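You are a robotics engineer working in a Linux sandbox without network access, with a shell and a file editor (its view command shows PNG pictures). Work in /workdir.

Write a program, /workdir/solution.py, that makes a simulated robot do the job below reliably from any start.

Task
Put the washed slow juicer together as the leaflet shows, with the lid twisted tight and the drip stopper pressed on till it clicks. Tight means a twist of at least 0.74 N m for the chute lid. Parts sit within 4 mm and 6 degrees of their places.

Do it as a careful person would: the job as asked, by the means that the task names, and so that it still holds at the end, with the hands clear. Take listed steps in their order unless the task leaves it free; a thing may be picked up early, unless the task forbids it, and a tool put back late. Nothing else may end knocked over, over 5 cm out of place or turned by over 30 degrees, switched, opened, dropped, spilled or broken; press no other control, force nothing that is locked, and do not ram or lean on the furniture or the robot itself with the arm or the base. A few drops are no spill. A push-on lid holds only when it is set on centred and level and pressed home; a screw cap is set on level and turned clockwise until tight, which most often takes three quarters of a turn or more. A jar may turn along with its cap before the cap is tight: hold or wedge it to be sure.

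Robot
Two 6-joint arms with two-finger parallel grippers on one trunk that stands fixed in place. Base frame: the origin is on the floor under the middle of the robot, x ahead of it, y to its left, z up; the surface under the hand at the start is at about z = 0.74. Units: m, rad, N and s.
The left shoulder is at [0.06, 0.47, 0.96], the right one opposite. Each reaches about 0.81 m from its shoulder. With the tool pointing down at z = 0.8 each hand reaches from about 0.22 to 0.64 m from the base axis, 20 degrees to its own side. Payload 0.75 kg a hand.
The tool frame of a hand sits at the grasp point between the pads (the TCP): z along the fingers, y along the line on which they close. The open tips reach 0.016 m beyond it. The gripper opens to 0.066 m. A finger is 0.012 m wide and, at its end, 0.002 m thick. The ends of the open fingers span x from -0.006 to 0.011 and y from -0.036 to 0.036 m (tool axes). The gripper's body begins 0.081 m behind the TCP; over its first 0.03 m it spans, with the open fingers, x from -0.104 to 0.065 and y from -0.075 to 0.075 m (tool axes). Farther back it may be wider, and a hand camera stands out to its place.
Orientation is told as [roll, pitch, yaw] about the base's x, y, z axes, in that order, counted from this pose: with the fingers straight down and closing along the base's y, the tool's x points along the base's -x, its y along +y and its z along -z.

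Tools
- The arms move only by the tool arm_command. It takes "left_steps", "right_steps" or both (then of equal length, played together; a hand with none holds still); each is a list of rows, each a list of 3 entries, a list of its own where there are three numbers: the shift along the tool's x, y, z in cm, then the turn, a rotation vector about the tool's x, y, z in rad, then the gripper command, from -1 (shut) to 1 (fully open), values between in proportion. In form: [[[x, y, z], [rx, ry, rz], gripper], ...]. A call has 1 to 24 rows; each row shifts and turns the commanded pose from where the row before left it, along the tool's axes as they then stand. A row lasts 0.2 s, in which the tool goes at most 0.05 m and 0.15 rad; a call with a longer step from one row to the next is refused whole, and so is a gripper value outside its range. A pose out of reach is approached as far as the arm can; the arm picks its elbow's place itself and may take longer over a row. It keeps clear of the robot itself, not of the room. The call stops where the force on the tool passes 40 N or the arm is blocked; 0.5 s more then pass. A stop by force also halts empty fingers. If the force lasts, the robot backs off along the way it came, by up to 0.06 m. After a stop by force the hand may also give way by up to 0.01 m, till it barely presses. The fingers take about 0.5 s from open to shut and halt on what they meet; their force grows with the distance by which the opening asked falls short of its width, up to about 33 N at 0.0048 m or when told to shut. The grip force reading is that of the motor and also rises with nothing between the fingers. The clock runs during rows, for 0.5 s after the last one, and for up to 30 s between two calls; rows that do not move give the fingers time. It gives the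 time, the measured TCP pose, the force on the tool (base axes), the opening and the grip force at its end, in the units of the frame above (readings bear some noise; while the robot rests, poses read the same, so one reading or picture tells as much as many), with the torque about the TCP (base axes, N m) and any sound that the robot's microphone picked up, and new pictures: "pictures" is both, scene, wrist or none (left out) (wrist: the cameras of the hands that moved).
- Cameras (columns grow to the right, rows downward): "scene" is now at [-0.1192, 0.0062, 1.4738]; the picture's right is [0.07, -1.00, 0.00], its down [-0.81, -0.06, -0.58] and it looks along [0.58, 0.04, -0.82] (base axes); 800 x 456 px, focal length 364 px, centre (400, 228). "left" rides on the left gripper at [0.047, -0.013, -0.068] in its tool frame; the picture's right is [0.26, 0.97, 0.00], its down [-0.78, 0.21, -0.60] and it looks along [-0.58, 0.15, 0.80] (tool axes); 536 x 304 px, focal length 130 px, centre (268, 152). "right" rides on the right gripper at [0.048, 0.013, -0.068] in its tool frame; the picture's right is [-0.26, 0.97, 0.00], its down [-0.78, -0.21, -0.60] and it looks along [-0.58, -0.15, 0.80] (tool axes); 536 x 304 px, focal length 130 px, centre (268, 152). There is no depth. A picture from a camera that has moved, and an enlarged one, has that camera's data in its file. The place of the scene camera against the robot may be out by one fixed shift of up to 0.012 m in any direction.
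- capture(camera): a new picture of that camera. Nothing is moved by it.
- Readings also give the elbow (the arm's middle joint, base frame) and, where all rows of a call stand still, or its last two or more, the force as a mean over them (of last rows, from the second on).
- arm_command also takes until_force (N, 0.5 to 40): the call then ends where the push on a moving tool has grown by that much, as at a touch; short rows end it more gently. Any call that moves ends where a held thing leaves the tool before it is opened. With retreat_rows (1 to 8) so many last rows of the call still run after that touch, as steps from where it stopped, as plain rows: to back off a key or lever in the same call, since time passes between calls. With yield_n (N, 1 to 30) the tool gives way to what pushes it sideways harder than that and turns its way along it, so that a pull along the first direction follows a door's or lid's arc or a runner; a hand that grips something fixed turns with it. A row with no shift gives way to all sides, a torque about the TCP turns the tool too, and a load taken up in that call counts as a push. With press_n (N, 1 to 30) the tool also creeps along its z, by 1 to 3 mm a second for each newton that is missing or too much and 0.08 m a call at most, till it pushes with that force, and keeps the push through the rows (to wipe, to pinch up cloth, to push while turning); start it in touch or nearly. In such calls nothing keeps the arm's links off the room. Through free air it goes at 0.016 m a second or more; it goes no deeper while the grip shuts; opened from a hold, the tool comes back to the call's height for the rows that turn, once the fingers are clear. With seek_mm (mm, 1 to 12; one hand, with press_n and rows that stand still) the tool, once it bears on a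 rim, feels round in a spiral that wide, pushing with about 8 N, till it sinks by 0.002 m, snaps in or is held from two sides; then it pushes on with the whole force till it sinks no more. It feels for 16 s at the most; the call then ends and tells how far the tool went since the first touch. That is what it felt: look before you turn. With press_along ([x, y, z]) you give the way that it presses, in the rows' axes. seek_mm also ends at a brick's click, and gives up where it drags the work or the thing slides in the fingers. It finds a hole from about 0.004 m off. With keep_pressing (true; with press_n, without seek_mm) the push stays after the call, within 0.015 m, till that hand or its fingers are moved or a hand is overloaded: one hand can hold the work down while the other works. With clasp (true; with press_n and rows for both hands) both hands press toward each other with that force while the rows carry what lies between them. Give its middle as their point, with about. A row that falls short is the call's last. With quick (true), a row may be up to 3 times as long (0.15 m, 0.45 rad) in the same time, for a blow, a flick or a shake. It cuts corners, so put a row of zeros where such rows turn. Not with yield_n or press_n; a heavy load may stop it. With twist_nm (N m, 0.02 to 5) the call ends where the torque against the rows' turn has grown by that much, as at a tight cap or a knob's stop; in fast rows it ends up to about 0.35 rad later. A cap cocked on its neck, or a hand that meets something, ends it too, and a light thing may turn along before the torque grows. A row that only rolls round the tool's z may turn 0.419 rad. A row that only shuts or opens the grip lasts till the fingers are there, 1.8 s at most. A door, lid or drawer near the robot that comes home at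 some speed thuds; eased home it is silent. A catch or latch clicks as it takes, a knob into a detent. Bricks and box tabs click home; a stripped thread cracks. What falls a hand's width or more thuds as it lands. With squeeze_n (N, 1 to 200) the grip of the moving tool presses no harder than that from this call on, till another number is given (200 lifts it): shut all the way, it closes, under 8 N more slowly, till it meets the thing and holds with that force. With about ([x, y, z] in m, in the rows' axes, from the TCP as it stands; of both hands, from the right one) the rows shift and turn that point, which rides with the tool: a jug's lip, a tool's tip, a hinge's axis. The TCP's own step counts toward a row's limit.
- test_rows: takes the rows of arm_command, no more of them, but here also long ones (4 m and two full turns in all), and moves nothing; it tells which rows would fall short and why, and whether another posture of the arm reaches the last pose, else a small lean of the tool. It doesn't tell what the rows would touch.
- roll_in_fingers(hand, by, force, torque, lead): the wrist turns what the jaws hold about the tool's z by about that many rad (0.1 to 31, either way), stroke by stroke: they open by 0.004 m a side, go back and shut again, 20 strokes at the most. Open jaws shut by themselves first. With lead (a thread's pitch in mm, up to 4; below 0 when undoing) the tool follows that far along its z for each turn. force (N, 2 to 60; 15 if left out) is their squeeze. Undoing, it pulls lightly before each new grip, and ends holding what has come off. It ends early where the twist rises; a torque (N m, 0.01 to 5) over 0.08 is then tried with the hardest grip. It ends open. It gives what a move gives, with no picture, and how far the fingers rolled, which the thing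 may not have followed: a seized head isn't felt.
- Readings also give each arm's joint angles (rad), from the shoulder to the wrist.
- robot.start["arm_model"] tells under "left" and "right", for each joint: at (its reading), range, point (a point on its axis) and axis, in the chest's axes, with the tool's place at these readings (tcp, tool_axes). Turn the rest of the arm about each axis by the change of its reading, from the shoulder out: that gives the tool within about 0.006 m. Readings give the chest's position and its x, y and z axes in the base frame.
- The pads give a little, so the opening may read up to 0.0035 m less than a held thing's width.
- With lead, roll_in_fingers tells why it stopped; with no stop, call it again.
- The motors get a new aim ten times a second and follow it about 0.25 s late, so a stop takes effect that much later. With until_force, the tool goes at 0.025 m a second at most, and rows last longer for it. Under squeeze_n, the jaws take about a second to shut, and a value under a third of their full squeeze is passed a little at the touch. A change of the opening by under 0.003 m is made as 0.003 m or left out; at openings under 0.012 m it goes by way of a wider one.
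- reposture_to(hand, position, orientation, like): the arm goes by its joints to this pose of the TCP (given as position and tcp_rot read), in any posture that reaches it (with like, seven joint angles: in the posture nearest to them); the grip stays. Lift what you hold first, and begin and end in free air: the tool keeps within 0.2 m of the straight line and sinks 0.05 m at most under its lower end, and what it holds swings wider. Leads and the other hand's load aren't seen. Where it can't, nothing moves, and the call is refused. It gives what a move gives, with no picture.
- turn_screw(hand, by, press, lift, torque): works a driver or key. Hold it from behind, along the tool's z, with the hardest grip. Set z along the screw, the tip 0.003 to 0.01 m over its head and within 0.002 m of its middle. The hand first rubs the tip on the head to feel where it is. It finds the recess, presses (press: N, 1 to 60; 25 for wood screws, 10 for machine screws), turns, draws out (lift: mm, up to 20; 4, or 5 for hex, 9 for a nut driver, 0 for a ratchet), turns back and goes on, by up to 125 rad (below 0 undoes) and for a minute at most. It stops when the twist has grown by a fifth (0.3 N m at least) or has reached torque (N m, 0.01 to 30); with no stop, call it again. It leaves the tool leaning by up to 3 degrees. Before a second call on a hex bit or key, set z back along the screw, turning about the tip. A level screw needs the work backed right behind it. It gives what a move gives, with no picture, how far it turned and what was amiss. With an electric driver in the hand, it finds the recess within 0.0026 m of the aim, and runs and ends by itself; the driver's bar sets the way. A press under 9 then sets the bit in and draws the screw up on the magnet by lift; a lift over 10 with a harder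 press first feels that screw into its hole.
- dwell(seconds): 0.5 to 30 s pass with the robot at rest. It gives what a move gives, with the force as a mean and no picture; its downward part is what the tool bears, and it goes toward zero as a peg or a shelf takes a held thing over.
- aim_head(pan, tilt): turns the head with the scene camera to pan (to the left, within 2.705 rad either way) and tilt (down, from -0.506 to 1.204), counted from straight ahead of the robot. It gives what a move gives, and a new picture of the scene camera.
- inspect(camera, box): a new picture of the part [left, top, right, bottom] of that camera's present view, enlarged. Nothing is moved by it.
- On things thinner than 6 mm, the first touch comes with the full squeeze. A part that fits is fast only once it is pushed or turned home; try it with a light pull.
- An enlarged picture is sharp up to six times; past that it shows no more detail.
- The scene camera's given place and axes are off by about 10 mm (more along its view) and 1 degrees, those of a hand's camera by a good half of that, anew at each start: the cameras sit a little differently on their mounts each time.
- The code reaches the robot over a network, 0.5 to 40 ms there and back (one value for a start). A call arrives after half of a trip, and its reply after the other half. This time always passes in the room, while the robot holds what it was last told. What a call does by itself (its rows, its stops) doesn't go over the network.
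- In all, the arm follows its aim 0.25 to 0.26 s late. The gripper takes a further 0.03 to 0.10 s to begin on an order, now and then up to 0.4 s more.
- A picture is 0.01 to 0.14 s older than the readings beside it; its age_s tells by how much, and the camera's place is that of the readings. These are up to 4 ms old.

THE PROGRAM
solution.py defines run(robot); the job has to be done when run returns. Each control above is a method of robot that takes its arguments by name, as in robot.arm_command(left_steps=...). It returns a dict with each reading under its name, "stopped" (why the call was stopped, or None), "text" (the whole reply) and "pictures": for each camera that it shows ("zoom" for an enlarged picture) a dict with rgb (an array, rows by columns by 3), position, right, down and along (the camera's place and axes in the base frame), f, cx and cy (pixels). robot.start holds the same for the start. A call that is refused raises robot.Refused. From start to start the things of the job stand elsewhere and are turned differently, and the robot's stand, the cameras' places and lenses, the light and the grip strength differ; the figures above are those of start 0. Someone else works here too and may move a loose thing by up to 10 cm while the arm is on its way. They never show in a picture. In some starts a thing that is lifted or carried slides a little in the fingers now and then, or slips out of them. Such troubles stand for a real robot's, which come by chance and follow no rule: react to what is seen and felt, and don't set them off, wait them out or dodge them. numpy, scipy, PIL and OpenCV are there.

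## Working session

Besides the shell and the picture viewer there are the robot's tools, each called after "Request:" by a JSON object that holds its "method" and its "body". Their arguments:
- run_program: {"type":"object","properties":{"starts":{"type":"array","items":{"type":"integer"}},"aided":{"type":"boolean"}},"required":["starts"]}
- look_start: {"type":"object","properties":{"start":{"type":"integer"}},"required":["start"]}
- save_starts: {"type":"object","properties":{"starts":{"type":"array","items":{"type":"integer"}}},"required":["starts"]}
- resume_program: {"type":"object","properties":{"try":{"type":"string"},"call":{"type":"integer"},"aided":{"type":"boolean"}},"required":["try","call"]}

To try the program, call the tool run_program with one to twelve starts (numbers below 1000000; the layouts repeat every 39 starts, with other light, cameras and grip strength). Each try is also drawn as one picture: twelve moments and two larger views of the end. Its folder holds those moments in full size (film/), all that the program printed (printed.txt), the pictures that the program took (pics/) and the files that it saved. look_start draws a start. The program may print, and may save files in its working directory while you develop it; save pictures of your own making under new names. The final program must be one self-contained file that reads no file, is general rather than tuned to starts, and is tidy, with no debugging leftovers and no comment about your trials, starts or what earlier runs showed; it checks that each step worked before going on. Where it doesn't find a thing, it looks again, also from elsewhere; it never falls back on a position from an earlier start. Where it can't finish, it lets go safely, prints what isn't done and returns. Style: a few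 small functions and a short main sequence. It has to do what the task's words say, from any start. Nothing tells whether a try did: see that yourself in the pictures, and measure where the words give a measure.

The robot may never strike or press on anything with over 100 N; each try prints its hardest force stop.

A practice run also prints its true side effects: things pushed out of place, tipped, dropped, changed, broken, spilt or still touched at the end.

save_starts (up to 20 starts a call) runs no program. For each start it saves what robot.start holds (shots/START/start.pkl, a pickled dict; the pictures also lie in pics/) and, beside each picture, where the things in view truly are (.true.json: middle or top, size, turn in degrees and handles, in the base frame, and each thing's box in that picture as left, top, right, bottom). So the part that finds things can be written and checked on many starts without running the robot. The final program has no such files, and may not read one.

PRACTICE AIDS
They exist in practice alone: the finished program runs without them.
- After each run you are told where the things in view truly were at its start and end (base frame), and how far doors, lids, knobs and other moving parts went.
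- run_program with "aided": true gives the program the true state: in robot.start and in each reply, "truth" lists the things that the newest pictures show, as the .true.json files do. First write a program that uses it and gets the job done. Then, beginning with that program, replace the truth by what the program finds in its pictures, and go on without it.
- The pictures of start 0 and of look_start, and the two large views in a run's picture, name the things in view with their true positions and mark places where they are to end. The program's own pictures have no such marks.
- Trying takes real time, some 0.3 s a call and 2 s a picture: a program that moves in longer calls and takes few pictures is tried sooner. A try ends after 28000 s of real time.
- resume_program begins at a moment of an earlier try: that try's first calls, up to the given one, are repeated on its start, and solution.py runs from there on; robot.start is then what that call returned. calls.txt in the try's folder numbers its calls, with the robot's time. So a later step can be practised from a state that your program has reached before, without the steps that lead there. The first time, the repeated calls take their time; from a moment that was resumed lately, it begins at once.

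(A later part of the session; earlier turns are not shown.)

```bash
cd /workdir; cat src/h_eyes.py src/i_work.py
```

```text
# ---------------------------------------------------------------- the scene

class Scene:
    """The robot, its cameras, and what is known about the parts."""

    def __init__(self, robot):
        self.robot = robot
        self.arms = [Arm(robot, "left", 1), Arm(robot, "right", -1)]
        self.trunk = Frame(shape=TRUNK)
        self.head = Frame()
        self.lenses = dict(robot.start["pictures"])
        self.parts = {}
        self.lost = {}  # parts that have gone from where they were last seen

    def bodies(self):
        return [self.trunk, *self.parts.values(), *(body for arm in self.arms for body in arm.bodies)]

    def rooms(self, part):
        """What is in each arm's way when it handles this part."""
        others = [self.trunk, *(other for other in self.parts.values() if other is not part)]
        return [Room(arm, others, max(part.p[0], self.parts["base"].p[0] + 0.03) + 0.11) for arm in self.arms]

    def seat(self, name):
        under = self.parts[PLACES[name].on].T
        return pose(apply(under, np.array(PLACES[name].seat) * MM)) @ spin(Z, yaw_of(under))

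    def view(self, arm, points=None, most=6):
        """A picture of the head camera, or of an arm's, enlarged to take in these points."""
        name, camera = (arm.name, arm.camera) if arm else ("scene", self.head)
        lens = self.lenses[name]
        size = np.array(lens["rgb"].shape[1::-1])
        low, high, columns = np.zeros(2), size, (0, None)
        if points is not None:
            x = apply(inv(camera.T), points)
            uv = (lens["f"] * x[:, :2] / np.maximum(x[:, 2:], 0.01) + size / 2).clip(0, size)
            half = size / 2 * np.clip((np.ptp(uv, axis=0) / size).max() * 1.1 + 0.04, 1 / most, 1)
            middle = ((uv.min(0) + uv.max(0)) / 2).clip(half, size - half)
            low, high = middle - half, middle + half
            if not arm:
                left, right = (np.sort(uv[:, 0])[[0, -1]] - low[0]) * size[0] / (2 * half[0])
                columns = max(int(left) - 90, 0), int(right) + 90
        reply = self.robot.inspect(camera=name, box=[*low.tolist(), *high.tolist()])
        blockers = [body for body in self.bodies() if not arm or body not in arm.bodies[:3]]
        return View(reply["pictures"]["zoom"], camera, blockers, columns)

    def overview(self):
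        """The whole table, in two enlarged pictures of the head camera side by side."""
        height, width = self.lenses["scene"]["rgb"].shape[:2]
        halves = [self.robot.inspect(camera="scene", box=[u, height / 4, u + width / 2, 3 * height / 4])["pictures"]["zoom"]
                  for u in (0, width / 2)]
        return View(dict(halves[0], rgb=np.hstack([half["rgb"] for half in halves])), self.head, self.bodies())

    def near(self, view, point, radius):
        return [part for part in self.parts.values()
                if np.linalg.norm((part.p - point)[:2]) < radius and view.inside(view.project(bounds(part))).any()]

    def look(self, arm, part=None, doubts=(), seat=None):
        """Fit the hand's pose, and a part's, to new pictures; the part is allowed each doubt in turn until it is seen.
        Returns the share of each body's edges that was found, or nothing."""
        points = [apply(arm.hand.T, np.array(box((0,), (-1, 1), (0, 1))) * [0, arm.width / 2, 0.016])]
        if part:
            points += [apply(T, hull_of(part.name).corners) for T in (part.T, seat) if T is not None]
        wrist, head = self.view(arm, np.concatenate(points) if part else None, 3), self.view(None, np.concatenate(points))
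        sights = [(wrist, self.near(wrist, arm.hand.p, 0.2 if part else 0.45)),
                  (head, self.near(head, arm.hand.p, 0.15) * bool(part) + arm.fingers)]
        for free in [{part: loosely(part, *doubt)} for doubt in doubts] or [{}]:
            before = {frame: frame.local for frame in free}
            shares, left = fit(sights, {arm.hand: arm.hand_doubt(), **free})
            if (shares[part] if part else max(shares.values(), default=0)) > SEEN:
                arm.learn(left[:6, :6])
                return shares
            for frame, local in before.items():
                frame.local = local
            arm.pose_bodies()
        return None

    def see(self, part, doubt):
        """Fit a part, with the drum if that sits on it, to a close picture of the head camera. Says whether it is seen."""
        free = {part: loosely(part, *doubt)}
        if (drum := self.parts.get("drum")) and drum.parent is part:
            free[drum] = loosely(drum, (0.7, 0.7, 0.4), (0.7, 0.7, 2))
        before = {frame: frame.local for frame in free}
        seen = fit([(self.view(None, np.concatenate([bounds(body) for body in free])), list(free))], free)[0][part] > SEEN
        for frame in () if seen else free:
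            frame.local = before[frame]
        return seen

    def lose(self, part):
        part.attach(None)
        self.lost[part.name] = self.parts.pop(part.name)

    def find(self, view, name, area=WORKTOP, down=False):
        """Search a view for a part that stands on the table, or has fallen down there."""
        others = [part for part in self.parts.values() if not part.parent]
        view.blockers = [body for body in view.blockers if body.name not in SHAPES] + others
        score, found = search(view, name, area, list(fallen(name)) if down else [np.eye(4)], others)
        if score < (0.55 if down else 0.45):
            return False
        part = self.lost.get(name, found)
        last, part.local = part.local, found.local
        if view.camera is self.head and not self.see(part, FALLEN if down else STANDING):
            part.local = last
            return False
        self.parts[name] = part
        self.lost.pop(name, None)
        return True

    def find_all(self):
        """The first search. The surest finds are taken first, so that no part is mistaken for another."""
        view = self.overview()
        guesses = {name: search(view, name, WORKTOP, [np.eye(4)], []) for name in SHAPES}
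        for name, (score, part) in sorted(guesses.items(), key=lambda guess: -guess[1][0]):
            if score < 0.7 or clashes(part, self.parts.values()):
                score, part = search(view, name, WORKTOP, [np.eye(4)], self.parts.values())
            if score > 0.45:
                self.parts[name] = part
                view.blockers.append(part)

    def calibrate_head(self):
        """The parts stand upright on the table: that tells how the head camera truly sits."""
        views = {part: self.view(None, bounds(part)) for part in self.parts.values()}
        for part, view in views.items():
            fit([(view, [part])], {part: loosely(part, (3, 3, 0), (0, 0, 3))})
        free = {part: loosely(part, (40, 40, 0), (0, 0, 3)) for part in views}
        for _ in range(3):
            shares = fit([(view, [part]) for part, view in views.items()], {self.head: spread(8, 1), **free}, search=False)[0]
        self.parts = {name: part for name, part in self.parts.items() if shares[part] > SEEN}

    def calibrate_mount(self, arm):
        """The fingers tell how the camera truly sits on the hand."""
        corners = np.concatenate([apply(finger.T, finger.shape[0].corners) for finger in arm.fingers])
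        view = self.view(arm, corners[np.argsort(corners @ -arm.hand.T[:3, 2])[:8]], 2)
        fit([(view, arm.fingers)], {arm.camera: spread(5, 0.5)})

    def travel(self, arm, target):
        others = [body for body in self.bodies() if body not in (*arm.bodies, arm.held)]
        room = Room(arm, others, max(0.56, target[0, 3], arm.hand.p[0], (arm.held or arm.hand).p[0]) + 0.12)
        arm.follow(plan_way(room, arm.joints(target)))

    def parking(self, arm):
        return pose((0.27, 0.56 * arm.side, 1.1)) @ spin(Z, 0.4 * arm.side) @ DOWN

    def park(self, arm):
        if arm.miss(self.parking(arm)) > 0.05:
            self.travel(arm, self.parking(arm))
# ---------------------------------------------------------------- moving one part

def misfit(part, seat):
    """How far a part is from a seat: sideways and upward in mm, and turned in degrees."""
    off = inv(seat) @ part.T
    turned = np.linalg.norm(untwist(off)[3:]) if part.name == "drum" else lean_of(off)
    return np.array([np.linalg.norm(off[:2, 3]) / MM, off[2, 3] / MM, turned / DEG])


def is_seated(scene, part):
    return (np.abs(misfit(part, scene.seat(part.name))) < [4.5, 4, 5]).all()


def look_in_hand(scene, arm, doubt=HELD, seat=None):
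    shares = scene.look(arm, arm.held, (doubt, SLID), seat)
    if not shares:
        raise Trouble(f"the {arm.held.name} is not seen in the fingers")
    return shares


def reach_for(scene, plan, part, goal):
    """Bring the fingers to a tool pose at a part, looking on the way."""
    arm, arm.hold, goal = plan.arm, plan.hold, inv(part.T) @ goal
    doubt = ((2, 2, 0.3), (0, 0, 2)) if abs(part.p[2] - TABLE) < MM and lean_of(part.T) < DEG else SEATED
    scene.travel(arm, backed_off(part.T @ goal, plan.hold, STANDOFF if plan.put is not None else 0.04))
    for by in (0.03, 0.015, 0.015):
        before = inv(part.T) @ arm.hand.T
        if not scene.look(arm, part, [doubt]):
            raise Trouble(f"the {part.name} is not where it was")
        if arm.miss(part.T @ before) < 2.5 * MM:
            break
        arm.glide(backed_off(part.T @ goal, plan.hold, by))
    arm.glide(backed_off(part.T @ goal, plan.hold, min(by + 0.015, 0.8 * arm.miss(part.T @ goal))), part.T @ goal)
    arm.trim(part.T @ goal, (1 if plan.hold.grip.soft else 1.5) * MM, touching=True)


def grasp(arm, part):
    grip = arm.hold.grip
    arm.set_opening((grip.width - 3) * MM if grip.soft else 0)
    if not max(grip.width - 6, 0.8) * MM < arm.width < (grip.width + 6) * MM:
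        raise Trouble(f"the fingers missed the {part.name}")


def pick_up(scene, part, plan):
    arm = plan.arm
    arm.opening = wide(plan.hold.grip)
    reach_for(scene, plan, part, plan.take)
    grasp(arm, part)
    part.attach(arm.hand)
    arm.held = part
    arm.glide(halted(arm.hand.T, 40))
    look_in_hand(scene, arm, ((2,) * 3, (4,) * 3))


def aim(plan, seat, *halt):
    """The tool pose that holds the part, as it now sits in the fingers, at a halt over a seat."""
    part = plan.arm.held
    heading = 0 if part.name == "drum" else yaw_of(inv(seat) @ plan.put @ part.local)
    return halted(seat @ spin(Z, heading) @ inv(part.local), *halt)


def line_up(scene, plan, seat, height, back, within):
    """Look and correct at a halt, until the held part is over its seat."""
    arm, base = plan.arm, scene.parts["base"]
    for _ in range(5):
        if look_in_hand(scene, arm, seat=seat).get(base, 1) < 0.3 and np.linalg.norm((seat[:3, 3] - base.p)[:2]) < 0.12:
            raise Trouble("the base is not where it was")
        target = aim(plan, seat, height, back)
        off = apply(target, arm.held.local[:3, 3]) - arm.held.p
        if np.linalg.norm(off * [1, 1, 0.3]) < within * MM:
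            return
        if arm.miss(target) > 4 * MM:
            arm.glide(target)
        arm.trim(target, 0.7 * within * MM, touching=True)


def lower(scene, plan, seat, place):
    """Bring the held part down onto its seat, or as near as the fingers get. If it catches, start again."""
    arm = plan.arm
    halts = [(max(height, plan.drop), back, within) for height, back, within in place.halts]
    scene.travel(arm, aim(plan, seat, *halts[0]))
    line_up(scene, plan, seat, *halts[0])
    for halt in halts[1:]:
        arm.glide(aim(plan, seat, *halt), pace=0.3)
        line_up(scene, plan, seat, *halt)
    if halts[-1][0] == plan.drop:
        return
    for _ in range(3):
        for height in np.linspace(halts[-1][0], plan.drop, 3)[1:]:
            arm.glide(aim(plan, seat, height), pace=0.2, touching=True)
            arm.trim(aim(plan, seat, height), 1.3 * MM, touching=True)
        look_in_hand(scene, arm, ((1,) * 3, (2,) * 3))
        if (misfit(arm.held, seat) < [4.5, plan.drop + 4, 7]).all():
            return
        arm.glide(aim(plan, seat, *halts[-1]), pace=0.3)
        line_up(scene, plan, seat, *halts[-1])
    raise Trouble(f"the {arm.held.name} does not go down onto its seat")


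def let_go(arm):
    """Open the fingers and draw them back."""
    arm.relax()
    if arm.held:
        arm.held.attach(None)
    arm.set_opening(min(OPEN, max(loose(arm.hold.grip), arm.width + 4 * MM)))
    hold, arm.held, arm.hold = arm.hold, None, None
    arm.glide(backed_off(arm.hand.T, hold, 0.055))


def set_down(scene, plan, seat, place):
    """Put the held part on a seat, and see where it has come to rest."""
    part = plan.arm.held
    lower(scene, plan, seat, place)
    released = part.T
    let_go(plan.arm)
    for part.local, doubts in ((shifted(released, -plan.drop * MM * UP), [SEATED]), (released, [HUNG, HUNG])):
        if scene.look(plan.arm, part, doubts):
            return
    scene.lose(part)


def free_spots(scene, part):
    """A few places on the table, handy for both arms, with room for a part."""
    taken = cKDTree(np.concatenate([apply(other.T, hull_of(other.name).surface(0.01))[:, :2]
                                    for other in scene.parts.values() if other is not part]))
    spots = grid((0.26, -0.5), (0.56, 0.5), 0.03)
    spare = taken.query(spots[:, :2])[0] - hull_of(part.name).size
    costs = np.linalg.norm(np.abs(spots) - (0.36, 0.15, 0), axis=1) - 4 * np.minimum(spare, 0.05)
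    costs[spare < 0.012] = np.inf
    for _ in range(5):
        if np.isfinite(costs.min()):
            spot = spots[costs.argmin()]
            costs[np.linalg.norm(spots - spot, axis=1) < 0.12] = np.inf
            yield pose(spot + TABLE * UP) @ spin(Z, yaw_of(scene.parts["base"].T))


def plan_part(scene, part):
    """A move to the part's seat; failing that, to a spot from where it can be taken better."""
    rooms, seat, place = scene.rooms(part), scene.seat(part.name), PLACES[part.name]
    if plan := plan_move(rooms, part.name, part.T, seat, place):
        return plan, seat, place
    for spot in free_spots(scene, part):
        if (plan := plan_move(rooms, part.name, part.T, spot, ON_TABLE)) and plan_move(rooms, part.name, spot, seat, place):
            return plan, spot, ON_TABLE
    for spot in free_spots(scene, part) if lean_of(part.T) > 20 * DEG else ():
        lying = pose(spot[:3, 3]) @ spin(Y, -lean_of(part.T))
        lying[2, 3] += TABLE - apply(lying, hull_of(part.name).corners)[:, 2].min()
        if plan := plan_move(rooms, part.name, part.T, lying, ON_TABLE):
            return plan, lying, ON_TABLE
    raise Trouble(f"no grasp takes the {part.name} to its place")


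def move(scene, part):
    plan, seat, place = plan_part(scene, part)
    pick_up(scene, part, plan)
    set_down(scene, plan, seat, place)


def put_aside(scene, arm):
    """Stand the held part on a free spot of the table."""
    part, hold = arm.held, arm.hold._replace(pose=inv(arm.held.local))
    room = scene.rooms(part)[scene.arms.index(arm)]
    arm.glide(arm.links(raised(arm, arm.q, 0.06))[2])
    for spot in free_spots(scene, part):
        puts = spot @ ROUND[:1 if part.name == "drum" else None] @ hold.pose
        cost, put, _ = cheapest(puts, np.maximum(arm.strain(puts), arm.strain(backed_off(puts, hold))),
                                lambda T: putting(room, hold, T, ON_TABLE))
        if put is not None:
            return set_down(scene, Plan(cost, arm, hold, None, put, 0), spot, ON_TABLE)
    raise Trouble(f"there is no room to put the {part.name} down")
```

```bash
cd /workdir; cat src/j_force.py src/k_main.py; cat dev/hooks.py dev/main_log.py
```

```text
# ---------------------------------------------------------------- pressing and twisting

TIGHT = 0.82  # N m; the call that turns the lid runs on a little beyond it
STROKE = np.arange(24, -25, -6) * DEG


def press(scene, part, point, forces):
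    """Push straight down on a point of a part with the shut fingertips, harder and harder until it clicks."""
    plan = plan_touch(scene.rooms(part), FINGERTIPS, point)
    arm, clicked = plan.arm, False
    arm.opening = 0
    reach_for(scene, plan, part, halted(plan.take[0], 4))
    over = arm.hand.T
    for newtons in forces:
        arm.command([arm.q + arm.lead] * 11, press_n=newtons, press_along=(-over[2, :3]).tolist(), keep_pressing=True)
        if clicked := any(sound in arm.reply["text"].partition("heard")[2] for sound in ("snap", "click")):
            break
    arm.lead = np.zeros(6)
    arm.glide(over, backed_off(over, plan.hold, 0.04), pace=0.3)
    arm.hold = None
    return clicked


def press_stopper(scene):
    stopper = scene.parts["stopper"]
    if not press(scene, stopper, apply(stopper.T, (0, 0, 18 * MM)), (10, 20, 25, 30)):
        raise Trouble("the stopper has not clicked")


def tap_seal(scene):
    """A seal that hangs aslant on the tip of the shaft slides down when its high side is touched."""
    seal = scene.parts["seal"]
    top = apply(seal.T, ring(11.5 * MM, 10 * MM, 2 * MM))
    press(scene, seal, top[top[:, 2].argmax()], [2])
    scene.lose(seal)


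def turn_lid(arm, lid, stroke):
    """One clockwise stroke. The fingertips bear on the lid, as the pads alone would slip. Says whether it is tight."""
    q = arm.joints(stroke[0])
    arm.opening = 56 * MM
    arm.bear_down(q, 7)
    grasp(arm, lid)
    arm.bear_down(q, 22)
    try:
        arm.glide(*stroke[1:], pace=0.45, touching=True, push=22, twist_nm=TIGHT)
    except Stopped:
        if "twist" not in arm.reply["stopped"] and "torque" not in arm.reply["stopped"]:
            raise
    tight = bool(arm.reply["stopped"])
    arm.relax()
    arm.set_opening(OPEN)
    return tight


def twist_lid(scene):
    """Turn the lid, stroke by stroke, until two strokes in a row meet its full resistance."""
    lid = scene.parts["lid"]
    plan = plan_touch(scene.rooms(lid), CHUTE_FOOT, lid.p, STROKE)
    arm, stroke, tight = plan.arm, shifted(plan.take, -lid.p), 0
    arm.opening = OPEN
    reach_for(scene, plan, lid, halted(plan.take[0], 4))
    for _ in range(14):
        tight = tight + 1 if turn_lid(arm, lid, shifted(stroke, lid.p)) else 0
        if tight == 2:
            return let_go(arm)
        over = halted(shifted(stroke, lid.p), 4)
        arm.glide(*over[np.abs(arm.joints(over) - arm.q).sum(1).argmin()::-1], pace=0.8)
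        if not scene.look(arm, lid, [SEATED]) or not is_seated(scene, lid):
            raise Trouble("the lid does not sit level")
        arm.trim(halted(shifted(stroke[0], lid.p), 4), 1.2 * MM)
    raise Trouble("the lid does not get tight")
# ---------------------------------------------------------------- the job

LOOKOUTS = [(0.27, 0.3), (0.27, 0.08), (0.5, 0.2), (0.27, 0.5)]  # from where a hand sees what the head does not
FASTEN = {"stopper": press_stopper, "lid": twist_lid}


def survey(scene):
    """Find the parts, and learn how the cameras and the arms truly sit."""
    for arm in scene.arms:
        arm.follow([arm.joints(scene.parking(arm))])
    scene.lenses["scene"] = scene.robot.aim_head(pan=0, tilt=0.9)["pictures"]["scene"]
    scene.head.local = camera_pose(scene.lenses["scene"])
    scene.find_all()
    scene.calibrate_head()
    for arm in scene.arms:
        scene.travel(arm, pose((0.36, 0.3 * arm.side, 0.96)) @ spin(Z, -0.5 * arm.side) @ spin(Y, -0.35) @ DOWN)
        scene.calibrate_mount(arm)
        scene.look(arm)
        scene.park(arm)


def find_on_seat(scene, part):
    """A part that was lost over its seat may have dropped onto it."""
    seat, last = scene.seat(part.name), part.local
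    if np.linalg.norm((part.p - seat[:3, 3])[:2]) < 0.06:
        for part.local, doubt in ((seat, SEATED), (last, HUNG), (between(seat, last, 0.5), HUNG)):
            if scene.see(part, doubt):
                scene.parts[part.name] = scene.lost.pop(part.name)
                return True
    part.local = last
    return False


def take_stock(scene, name):
    """Look the table over, find what has moved or fallen, and make sure of this part and of the base."""
    view = scene.overview()
    for part in [part for part in scene.parts.values() if not part.parent and part.p[2] < TABLE + 0.01]:
        if has_gone(view, part):
            scene.lose(part)
    for missing in [other for other in SHAPES if other not in scene.parts]:
        if part := scene.lost.get(missing):
            around = (part.p[:2] + [[-0.25], [0.25]]).clip(*WORKTOP)
            if (missing == name and "base" in scene.parts and find_on_seat(scene, part)
                    or scene.find(view, missing, around) or scene.find(view, missing, around, down=True)):
                continue
        scene.find(view, missing)
    for wanted in ("base", name):
        if wanted not in scene.parts:
            look_around(scene, wanted)
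    scene.see(scene.parts["base"], STANDING)


def look_around(scene, name):
    """Search for a part with the hand cameras."""
    for (x, y), arm in itertools.product(LOOKOUTS, scene.arms):
        scene.travel(arm, pose((x, y * arm.side, 0.98)) @ spin(Y, -1.8 * (x - 0.27)) @ DOWN)
        scene.look(arm)
        area = (np.array([x + 0.03, y * arm.side]) + [[-0.15], [0.15]]).clip(*WORKTOP)
        view = scene.view(arm, np.array(box(*area.T, [TABLE])), 2)
        found = scene.find(view, name, area) or scene.find(view, name, area, down=True)
        scene.park(arm)
        if found:
            return
    if not scene.find(scene.overview(), name, down=True):
        raise Trouble(f"the {name} is not to be found")


def clear_hands(scene):
    """Put down what is held, let go, and take both arms out of the way."""
    for arm in scene.arms:
        if arm.held and scene.look(arm, arm.held, [SLID]):
            put_aside(scene, arm)
        if arm.held:
            scene.lose(arm.held)
        if arm.hold:
            let_go(arm)
        scene.park(arm)


def fit_part(scene, name):
    """Do one step of the leaflet. Each round begins with a look, so the last one checks the result."""
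    troubles, fastened = [], name not in FASTEN
    for _ in range(8):
        try:
            clear_hands(scene)
            take_stock(scene, name)
            part = scene.parts[name]
            if not is_seated(scene, part):
                hangs = name == "seal" and (misfit(part, scene.seat(name)) < [15, 45, 70]).all()
                tap_seal(scene) if hangs else move(scene, part)
            elif not fastened:
                FASTEN[name](scene)
                fastened = True
            else:
                return part.attach(scene.parts[PLACES[name].on])
        except (Trouble, scene.robot.Refused) as trouble:
            troubles.append(str(trouble))
    raise Trouble(troubles[-1] if troubles else f"the {name} does not stay in its place")


def run(robot):
    scene, steps = Scene(robot), list(PLACES)
    try:
        survey(scene)
        while steps:
            fit_part(scene, steps[0])
            steps.pop(0)
        print("The juicer is put together.")
    except (Trouble, robot.Refused) as trouble:
        print(f"Stopped: {trouble}. Not done: {', '.join(steps)}.")
        with contextlib.suppress(Trouble, robot.Refused):
            clear_hands(scene)
# ---------------------------------------------------------------- development only
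import os, pickle, sys, time, traceback
np.set_printoptions(precision=1, suppress=True, linewidth=200)
NAMES={'juicer motor base':'base','juice beaker':'beaker','pulp pot':'pot','froth sieve':'sieve','juicer drum':'drum','shaft seal':'seal','wiper cage':'cage','strainer basket':'basket','juicer auger':'auger','fruit hopper':'hopper','fruit pusher':'pusher','drip stopper':'stopper','chute lid':'lid'}
OFF=dict(drum=(-.002,.0112,0),base=(0,.023,0))
class Traced:
    def __init__(s,robot):
        s.robot=robot; s.start=robot.start; s.Refused=robot.Refused; s.n=0; s.truth={}; s.t=0; s.cost=collections.Counter(); s.cnt=collections.Counter(); s.note(robot.start); s.f=open('log.txt','w'); s.raw=open('raw.txt','w')
    def note(s,r):
        s.t=r.get('time',s.t)
        for t in r.get('truth',[]):
            if t['name'] in NAMES: s.truth[NAMES[t['name']]]=t
    def __getattr__(s,k):
        def call(**a):
            t0=time.time(); r=getattr(s.robot,k)(**a); s.cost[k+a.get('camera','')]+=time.time()-t0; s.cnt[k+a.get('camera','')]+=1; s.n+=1; s.note(r); s.last=r
            print(s.n,k,{x:(y if 'steps' not in x else len(y)) for x,y in a.items()},'\n',r['text'],file=s.raw,flush=True)
            extra=[l for l in r['text'].split('\n') if l and not l.startswith(('time','left','right','chest','head pan'))]
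            if k!='inspect' and extra: log('   !',k,' | '.join(extra)[:300])
            return r
        return call
def log(*a): print('%d %.0fs'%(TR.n,TR.t),*a,file=TR.f,flush=True)
def tr(name):
    t=TR.truth.get(name); return t and '%.0f %.0f z%.0f..%.0f t%s y%.0f'%(*np.array(t['centre'][:2])*1e3,*(np.array(t['foot_top_z'])-.74)*1e3,t['tilt'],t['yaw'])
def est(p):
    return '%s %.1f %.1f z%.1f t%.1f y%.0f'%(p.name,*apply(p.T,np.r_[0,0,hull_of(p.name).middle[2]]-OFF.get(p.name,(0,0,0)))[:2]*1e3,(p.p[2]-.74)*1e3,lean_of(p.T)/DEG,yaw_of(p.T)/DEG)
def overlay(view,bodies):
    im=view.rgb.copy()
    for b in bodies:
        p,t=view.outline(b,bodies,7)
        if not len(p): continue
        uv=view.project(p); d=view.misses(uv,view.normals(p,t))[1]
        for (u,v),e in zip(uv,d): cv2.circle(im,(int(u*16),int(v*16)),14,(0,255,0) if e<1.3 else (255,0,255),-1,cv2.LINE_AA,4)
    return im
_fit=fit
def fit(sights,free,search=True):
    before={f:f.local for f in free}; t0=time.process_time(); shares,doubt=_fit(sights,free,search)
    if len(sights)<=3 and not QUIET and sights[0][0].size[0]<1000 and search:
        log('  fit',' '.join('%s:%.2f'%(b.name[:4] or 'f',v) for b,v in shares.items()),'|',' '.join('%s %s'%(f.name or 'hand',untwist(inv(before[f])@f.local)/([MM]*3+[DEG]*3)) for f in free),'%.1fs'%(time.process_time()-t0))
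        ims=[overlay(v,b) for v,b in sights]; H=max(i.shape[0] for i in ims)
        im=np.hstack([cv2.resize(i,(i.shape[1]*H//i.shape[0],H)) for i in ims]); cv2.imwrite('fit%03d.jpg'%TR.n,im[...,::-1],[1,85])
        for f in free:
            if f.name and TR.truth: log('     ',est(f),'| true',tr(f.name))
    return shares,doubt
QUIET=False
def _wrap(name):
    f=getattr(Arm,name)
    def g(self,*a,**k):
        n=TR.n; target=a[-1] if name=='glide' else a[0]
        try: return f(self,*a,**k)
        finally:
          d=target[:3,3]-self.hand.p
          if TR.n>n: log('  '+name,self.name[0],'x%d'%(TR.n-n),'miss',d*1e3,'%.1fdeg'%(np.linalg.norm(untwist(inv(self.hand.T)@target)[3:])/DEG),'F',np.array(self.reply[self.name+'_contact_force']),'Mz',self.reply[self.name+'_moment'][2],'w%.1f'%(self.width*1e3))
    setattr(Arm,name,g)
_wrap('glide'); _wrap('trim')
_plan=plan_move
def plan_move(rooms,name,*a):
    t0=time.process_time(); p=_plan(rooms,name,*a)
    log('PLAN',name,p and '%s lean %.0f flip %d pinch %d cost %.1f drop %.0f'%(p.arm.name,180-lean_of(p.hold.pose)/DEG,p.hold.pose[2,0]>0,p.hold.grip.radius>0,p.cost,p.drop),'%.1fs'%(time.process_time()-t0)); return p
def save_state(scene,tag):
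    S=dict(n=TR.n,head=scene.head.local,lens={k:dict(v,rgb=np.broadcast_to(np.uint8(0),v['rgb'].shape[:2]+(0,))) for k,v in scene.lenses.items()},truth=TR.truth,parts={k:p.T for k,p in scene.parts.items()},parents={k:p.parent.name for k,p in scene.parts.items() if p.parent},
      arms=[{k:getattr(a,k) for k in('error','doubt','lead','opening','q')}|dict(cam=a.camera.local) for a in scene.arms])
def load_state(robot,path):
    S=pickle.load(open(path,'rb')); robot.start=dict(robot.start,pictures=S['lens']); scene=Scene(robot); scene.head.local=S['head']; TR.truth={**S['truth'],**TR.truth}
    scene.parts={k:Frame(T,shape=SHAPES[k],name=k) for k,T in S['parts'].items()}
    for k,v in S.get('parents',{}).items(): scene.parts[k].attach(scene.parts[v])
    for a,d in zip(scene.arms,S['arms']):
        a.camera.local=d.pop('cam'); vars(a).update(d); a.pose_bodies()
    TR.n=S['n']; return scene
def true_pose(n):
    t=TR.truth[n]; return pose(np.r_[t['centre'][:2],.74])@spin(Z,t['yaw']*DEG)@pose(OFF.get(n,(0,0,0)))
def find_state(robot,tag=None):
    import glob
    q=np.r_[[Arm(types_ns(robot),n,k).q for n,k in(('left',1),('right',-1))]]
    best=min((np.abs(np.array([a['q'] for a in pickle.load(open(f,'rb'))['arms']])-q).max()-1e-9*int(f.split('/')[3][:3]),f) for f in glob.glob('/workdir/runs/*/state_%s.pkl'%(tag or '*')))
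    log('state',best); return best[1]
def types_ns(robot):
    import types,pickle
    st=dict(robot.start); st['pictures']=pickle.load(open('/workdir/shots/0/start.pkl','rb'))['pictures']; return types.SimpleNamespace(start=st)

def _trace(owner,name,show=lambda a,r:''):
    f=globals()[name] if owner is None else getattr(owner,name)
    def g(*a,**k):
        t0=time.process_time()
        try: r=f(*a,**k)
        except Exception as e:
            if not getattr(e,'logged',0): e.logged=1; log('TROUBLE in',name,type(e).__name__,e)
            raise
        log('-',name,show(a,r),'%.1fs'%(time.process_time()-t0)); return r
    globals().__setitem__(name,g) if owner is None else setattr(owner,name,g)
_trace(Scene,'find',lambda a,r:'%s %s %s | true %s'%(a[2],r,r and est(a[0].parts[a[2]]),tr(a[2])))
_trace(Scene,'lose',lambda a,r:a[1].name)
_trace(None,'plan_touch',lambda a,r:'%s lean %.0f cost %.1f'%(r.arm.name,180-lean_of(r.hold.pose)/DEG,r.cost))
_trace(None,'line_up',lambda a,r:'%s %s misfit %s'%(a[1].arm.held.name,a[3:],misfit(a[1].arm.held,a[2])))
_trace(None,'grasp',lambda a,r:'w%.1f g%s'%(a[0].width*1e3,a[0].reply[a[0].name+'_grip_force']))
_trace(None,'take_stock',lambda a,r:'%s misfit %s | true %s | base %s true %s'%(a[1],misfit(a[0].parts[a[1]],a[0].seat(a[1])),tr(a[1]),est(a[0].parts['base']),tr('base')))
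_trace(None,'turn_lid',lambda a,r:str(r))
for _n in 'pick_up set_down put_aside press press_stopper tap_seal twist_lid look_around clear_hands plan_part'.split(): _trace(None,_n)
def _bear(self,q,n,f=Arm.bear_down):
    f(self,q,n); log('  bear',n,'F',np.array(self.reply[self.name+'_contact_force']),'M',self.reply[self.name+'_moment'],'dz %.1f'%(1e3*(self.hand.p[2]-self.links(q)[2][2,3])))
Arm.bear_down=_bear
_run,_fit_part,_survey,_cal,_Scene=run,fit_part,survey,Scene.calibrate_head,Scene
def fit_part(scene,name):
    if TODO and name not in TODO or name in SKIP: return
    save_state(scene,name); _fit_part(scene,name); log('DONE',name,misfit(scene.parts[name],scene.seat(name)),'| true',tr(name))
def cal(scene):
    global QUIET
    log('found',list(scene.parts)); h=scene.head.local; _cal(scene); QUIET=False; log('head',untwist(inv(h)@scene.head.local)/([MM]*3+[DEG]*3))
    for p in scene.parts.values(): log(est(p),'| true',tr(p.name))
Scene.calibrate_head=cal
SKIP=[]
def run(robot):
    global TR,QUIET,Scene,survey
    TR=robot=Traced(robot); QUIET=not RESUME
    try:
        if RESUME:
            path=find_state(robot,RESUME); scene=load_state(robot,path); Scene=lambda r:scene; survey=lambda s:None
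            SKIP.extend(list(PLACES)[:list(PLACES).index(RESUME)])
        _run(robot)
        if robot.start.get('truth'): robot.inspect(camera='scene',box=[250,80,560,257]); log('END',' | '.join(n+' '+str(tr(n)) for n in SHAPES))
        log('cpu %.0f'%time.process_time())
    except Exception:
        log(traceback.format_exc()); print(traceback.format_exc()[-600:])
```

```bash
cd /workdir/runs; grep -n "STATE" 017_start7/log.txt | cut -c1-40; awk '$1>=330 && $1<=365' 017_start7/log.txt | cut -c1-260 | head -80
```

```text
20:28 60s STATE pot {'arm_command': '6:3
64:69 101s STATE beaker {'arm_command': 
119:139 169s STATE sieve {'arm_command':
171:191 219s STATE drum {'arm_command': 
221:237 266s STATE seal {'arm_command': 
288:307 350s STATE stopper {'arm_command
331 377s   trim l x4 miss [-0.6  0.3  1.2] 1.1deg F [ 4.8 -4.9  1. ] Mz -0.07 w21.4
333 377s   fit stop:0.91 pot:1.00 siev:0.94 base:0.58 drum:0.48 beak:0.26 f:0.15 f:0.94 | hand [ 0.   0.   0.1  0.  -0.1 -0. ] stopper [-0.2  0.1  0.4 -0.2 -0.4 -0. ] 0.7s
333 377s       stopper 430.3 52.9 z157.1 t1.6 y26 | true 428 88 z158..177 t1 y54
333 377s - line_up stopper (11.5, 0, 1) misfit [ 0.9 10.5  1.6] 2.4s
334 380s   glide l x1 miss [ 1.  -0.   0.9] 0.2deg F [-7.1  8.  -0.5] Mz 0.05 w21.4
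335 381s   glide l x1 miss [ 0.4 -0.2  0.3] 0.3deg F [ 1.2 -1.2  4.7] Mz 0.01 w21.4
337 381s   fit stop:0.88 seal:0.30 pot:1.00 siev:0.93 base:0.62 drum:0.49 beak:0.23 f:0.20 f:1.00 | hand [-0.2 -0.1 -0.1 -0.   0.  -0.1] stopper [-0.1  0.2  0.3 -0.4 -0.1  0. ] 0.7s
337 381s       stopper 429.2 53.3 z146.8 t0.5 y26 | true 427 88 z147..166 t3 y53
340 385s   glide l x1 miss [ 2.  -1.7  3.3] 0.1deg F [ 0.8  0.  -3.5] Mz 0.01 w25.4
342 385s   fit stop:0.99 seal:0.30 pot:0.86 siev:0.92 beak:0.36 base:0.62 drum:0.54 f:0.55 f:0.97 | hand [ 0.  -0.3 -0.1 -0.1  0.1  0.1] stopper [-0.   0.4  0.2 -0.6 -0.1  0. ] 0.9s
342 385s       stopper 428.9 53.7 z147.0 t1.0 y26 | true 427 89 z147..165 t0 y50
342 385s - set_down  6.9s
343 391s - clear_hands  0.2s
346 391s   fit base:0.73 drum:0.76 | base [-0. -0.  0. -0. -0.  0.] drum [-0.3 -0.2 -0.1  0.1 -0.  -0.4] 0.3s
346 391s       base 460.3 -18.5 z0.0 t0.0 y-106 | true 459 18 z0..182 t0 y-105
346 391s       drum 472.4 -23.2 z121.4 t0.1 y-107 | true 473 13 z120..200 t0 y-105
346 391s - take_stock stopper misfit [1.  0.7 1. ] | true 427 89 z147..165 t0 y50 | base base 460.3 -18.5 z0.0 t0.0 y-106 true 459 18 z0..182 t0 y-105 1.5s
346 391s - plan_touch left lean 10 cost 0.6 0.0s
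349 396s   fit stop:1.00 pot:0.93 siev:0.93 base:0.65 drum:0.57 beak:0.34 f:0.40 f:0.58 | hand [-0.1 -1.   0.2 -0.2  0.2 -0.2] stopper [ 0.  -0.  -0.2 -0.6 -0.2  0. ] 0.8s
349 396s       stopper 428.9 53.8 z146.8 t1.7 y26 | true 427 89 z147..165 t0 y50
350 399s   glide l x1 miss [-0.4 -0.8  2. ] 0.5deg F [0.1 0.1 3.1] Mz 0.04 w0.0
352 401s   trim l x2 miss [-1.3 -0.1  1.2] 0.3deg F [ 9.  -7.9  0.1] Mz -0.06 w0.0
357 413s   glide l x1 miss [ 8.4 -9.1 52.1] 7.3deg F [ 1.   0.7 -4.4] Mz -0.14 w0.0
357 413s - press  1.6s
358 417s    ! arm_command heard: thud, thud, thud
358 417s - clear_hands  0.1s
361 417s   fit base:0.74 drum:0.75 | base [-4.2 -2.7  0.  -0.   0.   1.8] drum [ 0.9  0.2 -0.1 -0.1  0.2  1.4] 0.3s
361 417s       base 458.7 -14.4 z0.0 t0.0 y-104 | true 457 22 z0..182 t0 y-103
361 417s       drum 471.0 -20.1 z121.3 t0.2 y-103 | true 471 16 z120..200 t0 y-102
361 417s - take_stock stopper misfit [4.9 0.3 1.7] | true 252 648 z-740..-722 t180 y-146 | base base 458.7 -14.4 z0.0 t0.0 y-104 true 457 22 z0..182 t0 y-103 1.3s
361 417s PLAN stopper left lean 10 flip 0 pinch 0 cost 3.1 drop 0 1.7s
361 417s - plan_part  1.7s
364 424s   fit stop:0.20 seal:0.59 pot:0.94 siev:0.73 base:0.65 drum:0.52 beak:0.30 f:0.65 f:0.85 | hand [ 0.4 -1.2  0.1 -0.1  0.2 -0.4] stopper [-3.1 -0.8  1.3  0.  -0.2 -0. ] 0.7s
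364 424s       stopper 426.3 51.8 z148.1 t1.8 y26 | true 252 648 z-740..-722 t180 y-146
364 424s TROUBLE in pick_up Trouble the stopper is not where it was
```

```bash
cd /workdir/runs; for s in 3 8; do echo == $s; grep -n "STATE" 017_start$s/log.txt | cut -c1-40 | tr '\n' ' '; echo; awk '/plan_touch/{n++} /STATE lid/{f=1} /STATE hopper/{f=0} f' 017_start$s/log.txt | grep -v "^[0-9]* [0-9]*s       " | grep -E "bear|turn_lid|glide|!|grasp|plan_touch" | tail -48 | cut -c1-200; done
```

```text
== 3
19:27 47s STATE pot {'arm_command': '6:3 56:57 77s STATE beaker {'arm_command': ' 101:105 126s STATE sieve {'arm_command': 143:141 167s STATE drum {'arm_command':  193:183 212s STATE seal {'arm_command':  272:250 309s STATE stopper {'arm_command 326:298 370s STATE cage {'arm_command':  368:333 414s STATE basket {'arm_command' 411:372 461s STATE auger {'arm_command': 456:419 511s STATE lid {'arm_command': ' 540:507 628s STATE hopper {'arm_command' 578:540 668s STATE pusher {'arm_command' 
426 520s   glide r x1 miss [-0.7  0.5  1. ] 0.3deg F [-6.4 -3.1  2.6] Mz 0.03 w65.8
427 522s - grasp w49.7 g28.0 0.0s
428 523s   glide r x1 miss [0.2 0.8 3.4] 0.3deg F [ 0.7  1.3 -6.6] Mz -0.05 w49.6
434 531s   glide r x1 miss [ 0.5 -0.6  6.6] 0.7deg F [11.5 14.7  1.1] Mz 0.02 w49.6
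437 533s   glide r x1 miss [-0.1 -0.   6.5] 0.7deg F [12.3 15.4  1.6] Mz -0.07 w49.6
444 539s   glide r x1 miss [ 0.3 -0.7 -0.7] 0.3deg F [-0.7  0.2  0.9] Mz -0.08 w49.6
445 540s   glide r x1 miss [-0.3 -0.2 -2.3] 0.2deg F [-0.9 -1.5  2.4] Mz -0.09 w49.6
454 548s   glide r x1 miss [ 0.3 -0.8 -0.7] 0.2deg F [10.3 10.8  2.4] Mz -0.02 w59.5
460 555s - plan_touch left lean 25 cost 0.9 0.1s
464 565s   glide l x1 miss [-1.  -1.2  0.4] 0.3deg F [-9.3  8.2 -0.5] Mz 0.09 w66.0
468 570s   bear 7 F [ 4.7 -5.4 12.4] M [0.32, 0.0, -0.01] dz 0.7
469 571s - grasp w49.6 g28.3 0.0s
470 572s   bear 22 F [ 2.9 -3.4 27.1] M [0.48, -0.13, -0.08] dz 0.8
471 576s   glide l x1 miss [-0.4  0.   0.9] 0.7deg F [-10.7   6.2  21.5] Mz 0.26 w49.6
473 578s - turn_lid False 0.1s
474 581s   glide l x1 miss [-0.1 -0.3  0.8] 0.2deg F [-8.9 10.8 -2.8] Mz -0.07 w65.6
477 585s   bear 7 F [-1.5  1.7  6.9] M [0.03, -0.06, 0.0] dz 0.6
478 586s - grasp w50.2 g28.3 0.0s
479 588s   bear 22 F [ 5.6 -4.3 27.4] M [0.54, -0.07, -0.09] dz 0.6
480 594s   glide l x1 miss [-0.5  0.1  0.9] 1.3deg F [ 1.6 -4.7 29.5] Mz 0.88 w50.2
482 596s - turn_lid False 0.1s
483 599s   glide l x1 miss [-0.1 -0.4 -0.3] 0.2deg F [-6.6  9.3 -1.1] Mz -0.09 w66.0
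486 602s   bear 7 F [ 0.9 -1.3  9.8] M [0.01, -0.1, -0.08] dz 0.7
487 603s - grasp w49.4 g28.6 0.0s
488 605s   bear 22 F [-1.   1.6 23. ] M [0.41, -0.32, -0.09] dz 0.7
489 607s    ! arm_command stopped in row 5 (left hand): the torque grew by the amount asked; the commanded pose is now the measured one
489 607s   glide l x1 miss [ 2.6 -2.5 -0.6] 39.7deg F [ 1.  -0.6  0.9] Mz -0.16 w50.2
491 610s - turn_lid True 0.1s
492 611s   glide l x1 miss [0.  0.4 1. ] 0.1deg F [-8.4  9.6 -2.2] Mz -0.15 w66.0
495 614s   bear 7 F [-6.8  6.   7.1] M [0.11, -0.12, -0.09] dz 0.8
496 615s - grasp w49.6 g28.1 0.0s
497 617s   bear 22 F [ 1.6 -0.6 26.3] M [0.37, -0.2, -0.07] dz 0.8
498 618s    ! arm_command stopped in row 3 (left hand): the torque grew by the amount asked; the commanded pose is now the measured one
498 618s   glide l x1 miss [ 0.7 -0.7 -1.1] 45.9deg F [ 3.7 -3.7  2.8] Mz -0.09 w49.7
500 621s - turn_lid True 0.1s
503 624s   glide l x1 miss [-1.   0.5  2.8] 0.4deg F [ 3.5 -3.6 -3.1] Mz 0.05 w65.8
== 8
20:28 47s STATE pot {'arm_command': '6:3 71:71 91s STATE beaker {'arm_command': ' 115:120 145s STATE sieve {'arm_command': 152:156 183s STATE drum {'arm_command':  203:209 236s STATE seal {'arm_command':  292:301 333s STATE stopper {'arm_command 363:373 415s STATE cage {'arm_command':  409:415 462s STATE basket {'arm_command' 461:466 513s STATE auger {'arm_command': 510:511 562s STATE lid {'arm_command': ' 591:595 669s STATE hopper {'arm_command' 633:634 712s STATE pusher {'arm_command' 
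518 572s   glide r x1 miss [-0.6  1.7  0.1] 0.4deg F [-12.1  -5.5   3.9] Mz -0.09 w65.7
520 574s - grasp w49.8 g33.1 0.0s
521 575s   glide r x1 miss [0.9 0.9 8.4] 0.8deg F [-0.2 -0.8 -6.5] Mz 0.01 w49.8
527 583s   glide r x1 miss [-0.5  0.5  4. ] 0.4deg F [13.5 14.7  1.1] Mz 0.06 w49.8
536 590s   glide r x1 miss [-0.5  0.7 -2.6] 0.4deg F [2.4 3.1 2.7] Mz 0.05 w49.8
538 592s   glide r x1 miss [-0.4  0.7 -4. ] 0.6deg F [1.4 2.9 3.3] Mz 0.06 w49.8
547 600s   glide r x1 miss [-0.3  0.8 -2.9] 0.6deg F [10.3 10.5  1.6] Mz 0.07 w58.9
553 605s - plan_touch left lean 30 cost 1.1 0.1s
557 616s   glide l x1 miss [-2.2 -2.5  3.2] 0.6deg F [0.5 1.1 1.8] Mz -0.02 w65.7
560 619s   glide l x1 miss [-0.4 -2.4  1.7] 0.6deg F [-11.4  12.2  -2.8] Mz 0.15 w65.7
563 622s   bear 7 F [-1.5 -0.7  7.5] M [-0.22, 0.07, -0.08] dz -4.3
564 623s - grasp w49.8 g33.0 0.0s
565 625s   bear 22 F [ 2.3 -2.8 25.8] M [0.05, -0.12, -0.1] dz -4.3
566 629s   glide l x1 miss [-1.5 -2.8  5.8] 1.1deg F [-9.   5.7 22. ] Mz 0.23 w49.8
568 631s - turn_lid False 0.1s
569 634s   glide l x1 miss [ 0.5 -0.1  2.4] 0.4deg F [-11.5  13.5  -2.6] Mz -0.1 w65.7
574 639s   bear 7 F [-7.9  9.1  2.5] M [-0.22, -0.03, 0.0] dz -3.9
575 640s - grasp w49.0 g32.6 0.0s
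576 642s   bear 22 F [-5.8  6.4 20.4] M [-0.07, -0.38, 0.02] dz -4.3
577 646s    ! arm_command stopped in row 17 (left hand): the torque grew by the amount asked; the commanded pose is now the measured one
577 646s   glide l x1 miss [-0.7 -4.3  5.4] 3.5deg F [11.1 -8.8  6.6] Mz -0.06 w49.0
579 648s - turn_lid True 0.1s
580 651s   glide l x1 miss [ 1.6 -0.6  2.1] 0.6deg F [-11.6  14.1  -2.6] Mz -0.1 w66.1
583 654s   bear 7 F [ 7.3 -7.4 10.1] M [-0.02, 0.15, -0.11] dz -4.0
584 655s - grasp w50.2 g33.0 0.0s
585 657s   bear 22 F [ 3.1 -3.2 24.5] M [0.12, -0.09, -0.11] dz -4.2
586 659s    ! arm_command stopped in row 5 (left hand): the torque grew by the amount asked; the commanded pose is now the measured one
586 659s   glide l x1 miss [ 3.4 -1.4  4. ] 40.3deg F [-1.   1.6 -0.5] Mz -0.21 w48.6
588 661s - turn_lid True 0.1s
591 664s   glide l x1 miss [0.3 1.3 4.6] 0.6deg F [ 11.9 -10.9   1.6] Mz -0.07 w65.7
```

```bash
cd /workdir/runs; awk '/^35[2-8] /{f=1} /^359 /{f=0} f' 017_start7/raw.txt | grep -v "^right\|chest\|head pan\|elbow" | cut -c1-330; ls 017_start7 | head -30; ls 017_start7/film
```

```text
352 arm_command {'left_steps': 1} 
 time: 400.6
left_position: [0.4293, 0.0837, 0.9276]
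left_tcp_rot: [-0.019, -0.22, -0.862]
left_contact_force: [9.0, -7.9, 0.1]
left_moment: [0.04, 0.14, -0.06]
left_grip_width: 0.0
left_grip_force: 23.3
left_joint angles: [0.794, 0.513, 0.0, 1.29, 0.038, 1.121, -0.084]
left joints allow a turn about the tool's z of: [2.967, -3.142]
353 arm_command {'left_steps': 10, 'press_n': 10, 'press_along': [0.18715939591570968, -0.003239813559047134, 0.9823242153833781], 'keep_pressing': True} 
 time: 403.1
left_position: [0.4316, 0.0823, 0.9215]
left_tcp_rot: [-0.018, -0.251, -0.859]
left_contact_force: [-0.7, 0.3, 12.8]
left_mean force: [3.54, -3.15, 7.46]
left_still pressing with: 10
left_moment: [0.37, 0.19, 0.02]
left_grip_width: 0.0
left_grip_force: 23.7
left_joint angles: [0.794, 0.51, 0.0, 1.325, 0.04, 1.059, -0.084]
left joints allow a turn about the tool's z of: [2.967, -3.142]
354 arm_command {'left_steps': 10, 'press_n': 20, 'press_along': [0.18715939591570968, -0.003239813559047134, 0.9823242153833781], 'keep_pressing': True} 
 time: 405.7
left_position: [0.4329, 0.0814, 0.9211]
left_tcp_rot: [-0.017, -0.271, -0.859]
left_contact_force: [-4.5, 6.0, 22.3]
left_mean force: [-3.55, 4.49, 19.43]
left_still pressing with: 20
left_moment: [0.52, 0.33, 0.03]
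left_grip_width: 0.0
left_grip_force: 23.2
left_joint angles: [0.792, 0.503, 0.0, 1.34, 0.04, 1.03, -0.086]
left joints allow a turn about the tool's z of: [2.967, -3.142]
355 arm_command {'left_steps': 10, 'press_n': 25, 'press_along': [0.18715939591570968, -0.003239813559047134, 0.9823242153833781], 'keep_pressing': True} 
 time: 408.2
left_position: [0.4348, 0.0804, 0.9213]
left_tcp_rot: [-0.016, -0.283, -0.858]
left_contact_force: [-7.3, 7.3, 26.5]
left_mean force: [-6.06, 7.32, 26.11]
left_still pressing with: 25
left_moment: [0.51, 0.38, -0.04]
left_grip_width: 0.0
left_grip_force: 23.2
left_joint angles: [0.792, 0.501, 0.0, 1.344, 0.04, 1.016, -0.086]
left joints allow a turn about the tool's z of: [2.967, -3.142]
356 arm_command {'left_steps': 10, 'press_n': 30, 'press_along': [0.18715939591570968, -0.003239813559047134, 0.9823242153833781], 'keep_pressing': True} 
 time: 410.8
left_position: [0.4453, 0.0695, 0.9143]
left_tcp_rot: [-0.014, -0.351, -0.857]
left_contact_force: [-1.7, 4.0, 26.0]
left_mean force: [-3.24, 4.27, 25.82]
left_still pressing with: 30
left_moment: [-0.15, -0.25, -0.13]
left_grip_width: 0.0
left_grip_force: 23.3
left_joint angles: [0.791, 0.522, 0.0, 1.349, 0.045, 0.923, -0.089]
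left joints allow a turn about the tool's z of: [2.967, -3.142]
357 arm_command {'left_steps': 9} 
 time: 413.1
left_position: [0.415, 0.0972, 0.914]
left_tcp_rot: [-0.026, -0.092, -0.869]
left_contact_force: [1.0, 0.7, -4.4]
left_moment: [0.01, -0.12, -0.14]
left_grip_width: 0.0
left_grip_force: 23.1
left_joint angles: [0.798, 0.541, 0.0, 1.278, 0.033, 1.234, -0.084]
left joints allow a turn about the tool's z of: [2.967, -3.142]
358 arm_command {'left_steps': 17} 
 time: 417.2
left_position: [0.2553, 0.5898, 1.1011]
left_tcp_rot: [0.002, -0.005, 0.351]
left_contact_force: [5.2, 2.0, 3.6]
left_moment: [-0.03, -0.09, 0.08]
left_grip_width: 0.0
left_grip_force: 23.5
left_joint angles: [-0.55, -0.422, 0.0, 1.85, 0.0, 1.71, -0.201]
left joints allow a turn about the tool's z of: [2.793, -3.142]
heard: thud, thud, thud
calls.txt
film
film.png
fit020.jpg
fit022.jpg
fit025.jpg
fit027.jpg
fit031.jpg
fit034.jpg
fit040.jpg
fit043.jpg
fit047.jpg
fit050.jpg
fit054.jpg
fit059.jpg
fit064.jpg
fit069.jpg
fit072.jpg
fit075.jpg
fit081.jpg
fit085.jpg
fit090.jpg
fit093.jpg
fit099.jpg
fit105.jpg
fit111.jpg
fit117.jpg
fit130.jpg
fit135.jpg
fit139.jpg
00_0s.png
01_49s.png
02_67s.png
03_93s.png
04_116s.png
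05_150s.png
06_179s.png
07_227s.png
08_282s.png
09_361s.png
10_424s.png
11_514s.png
```

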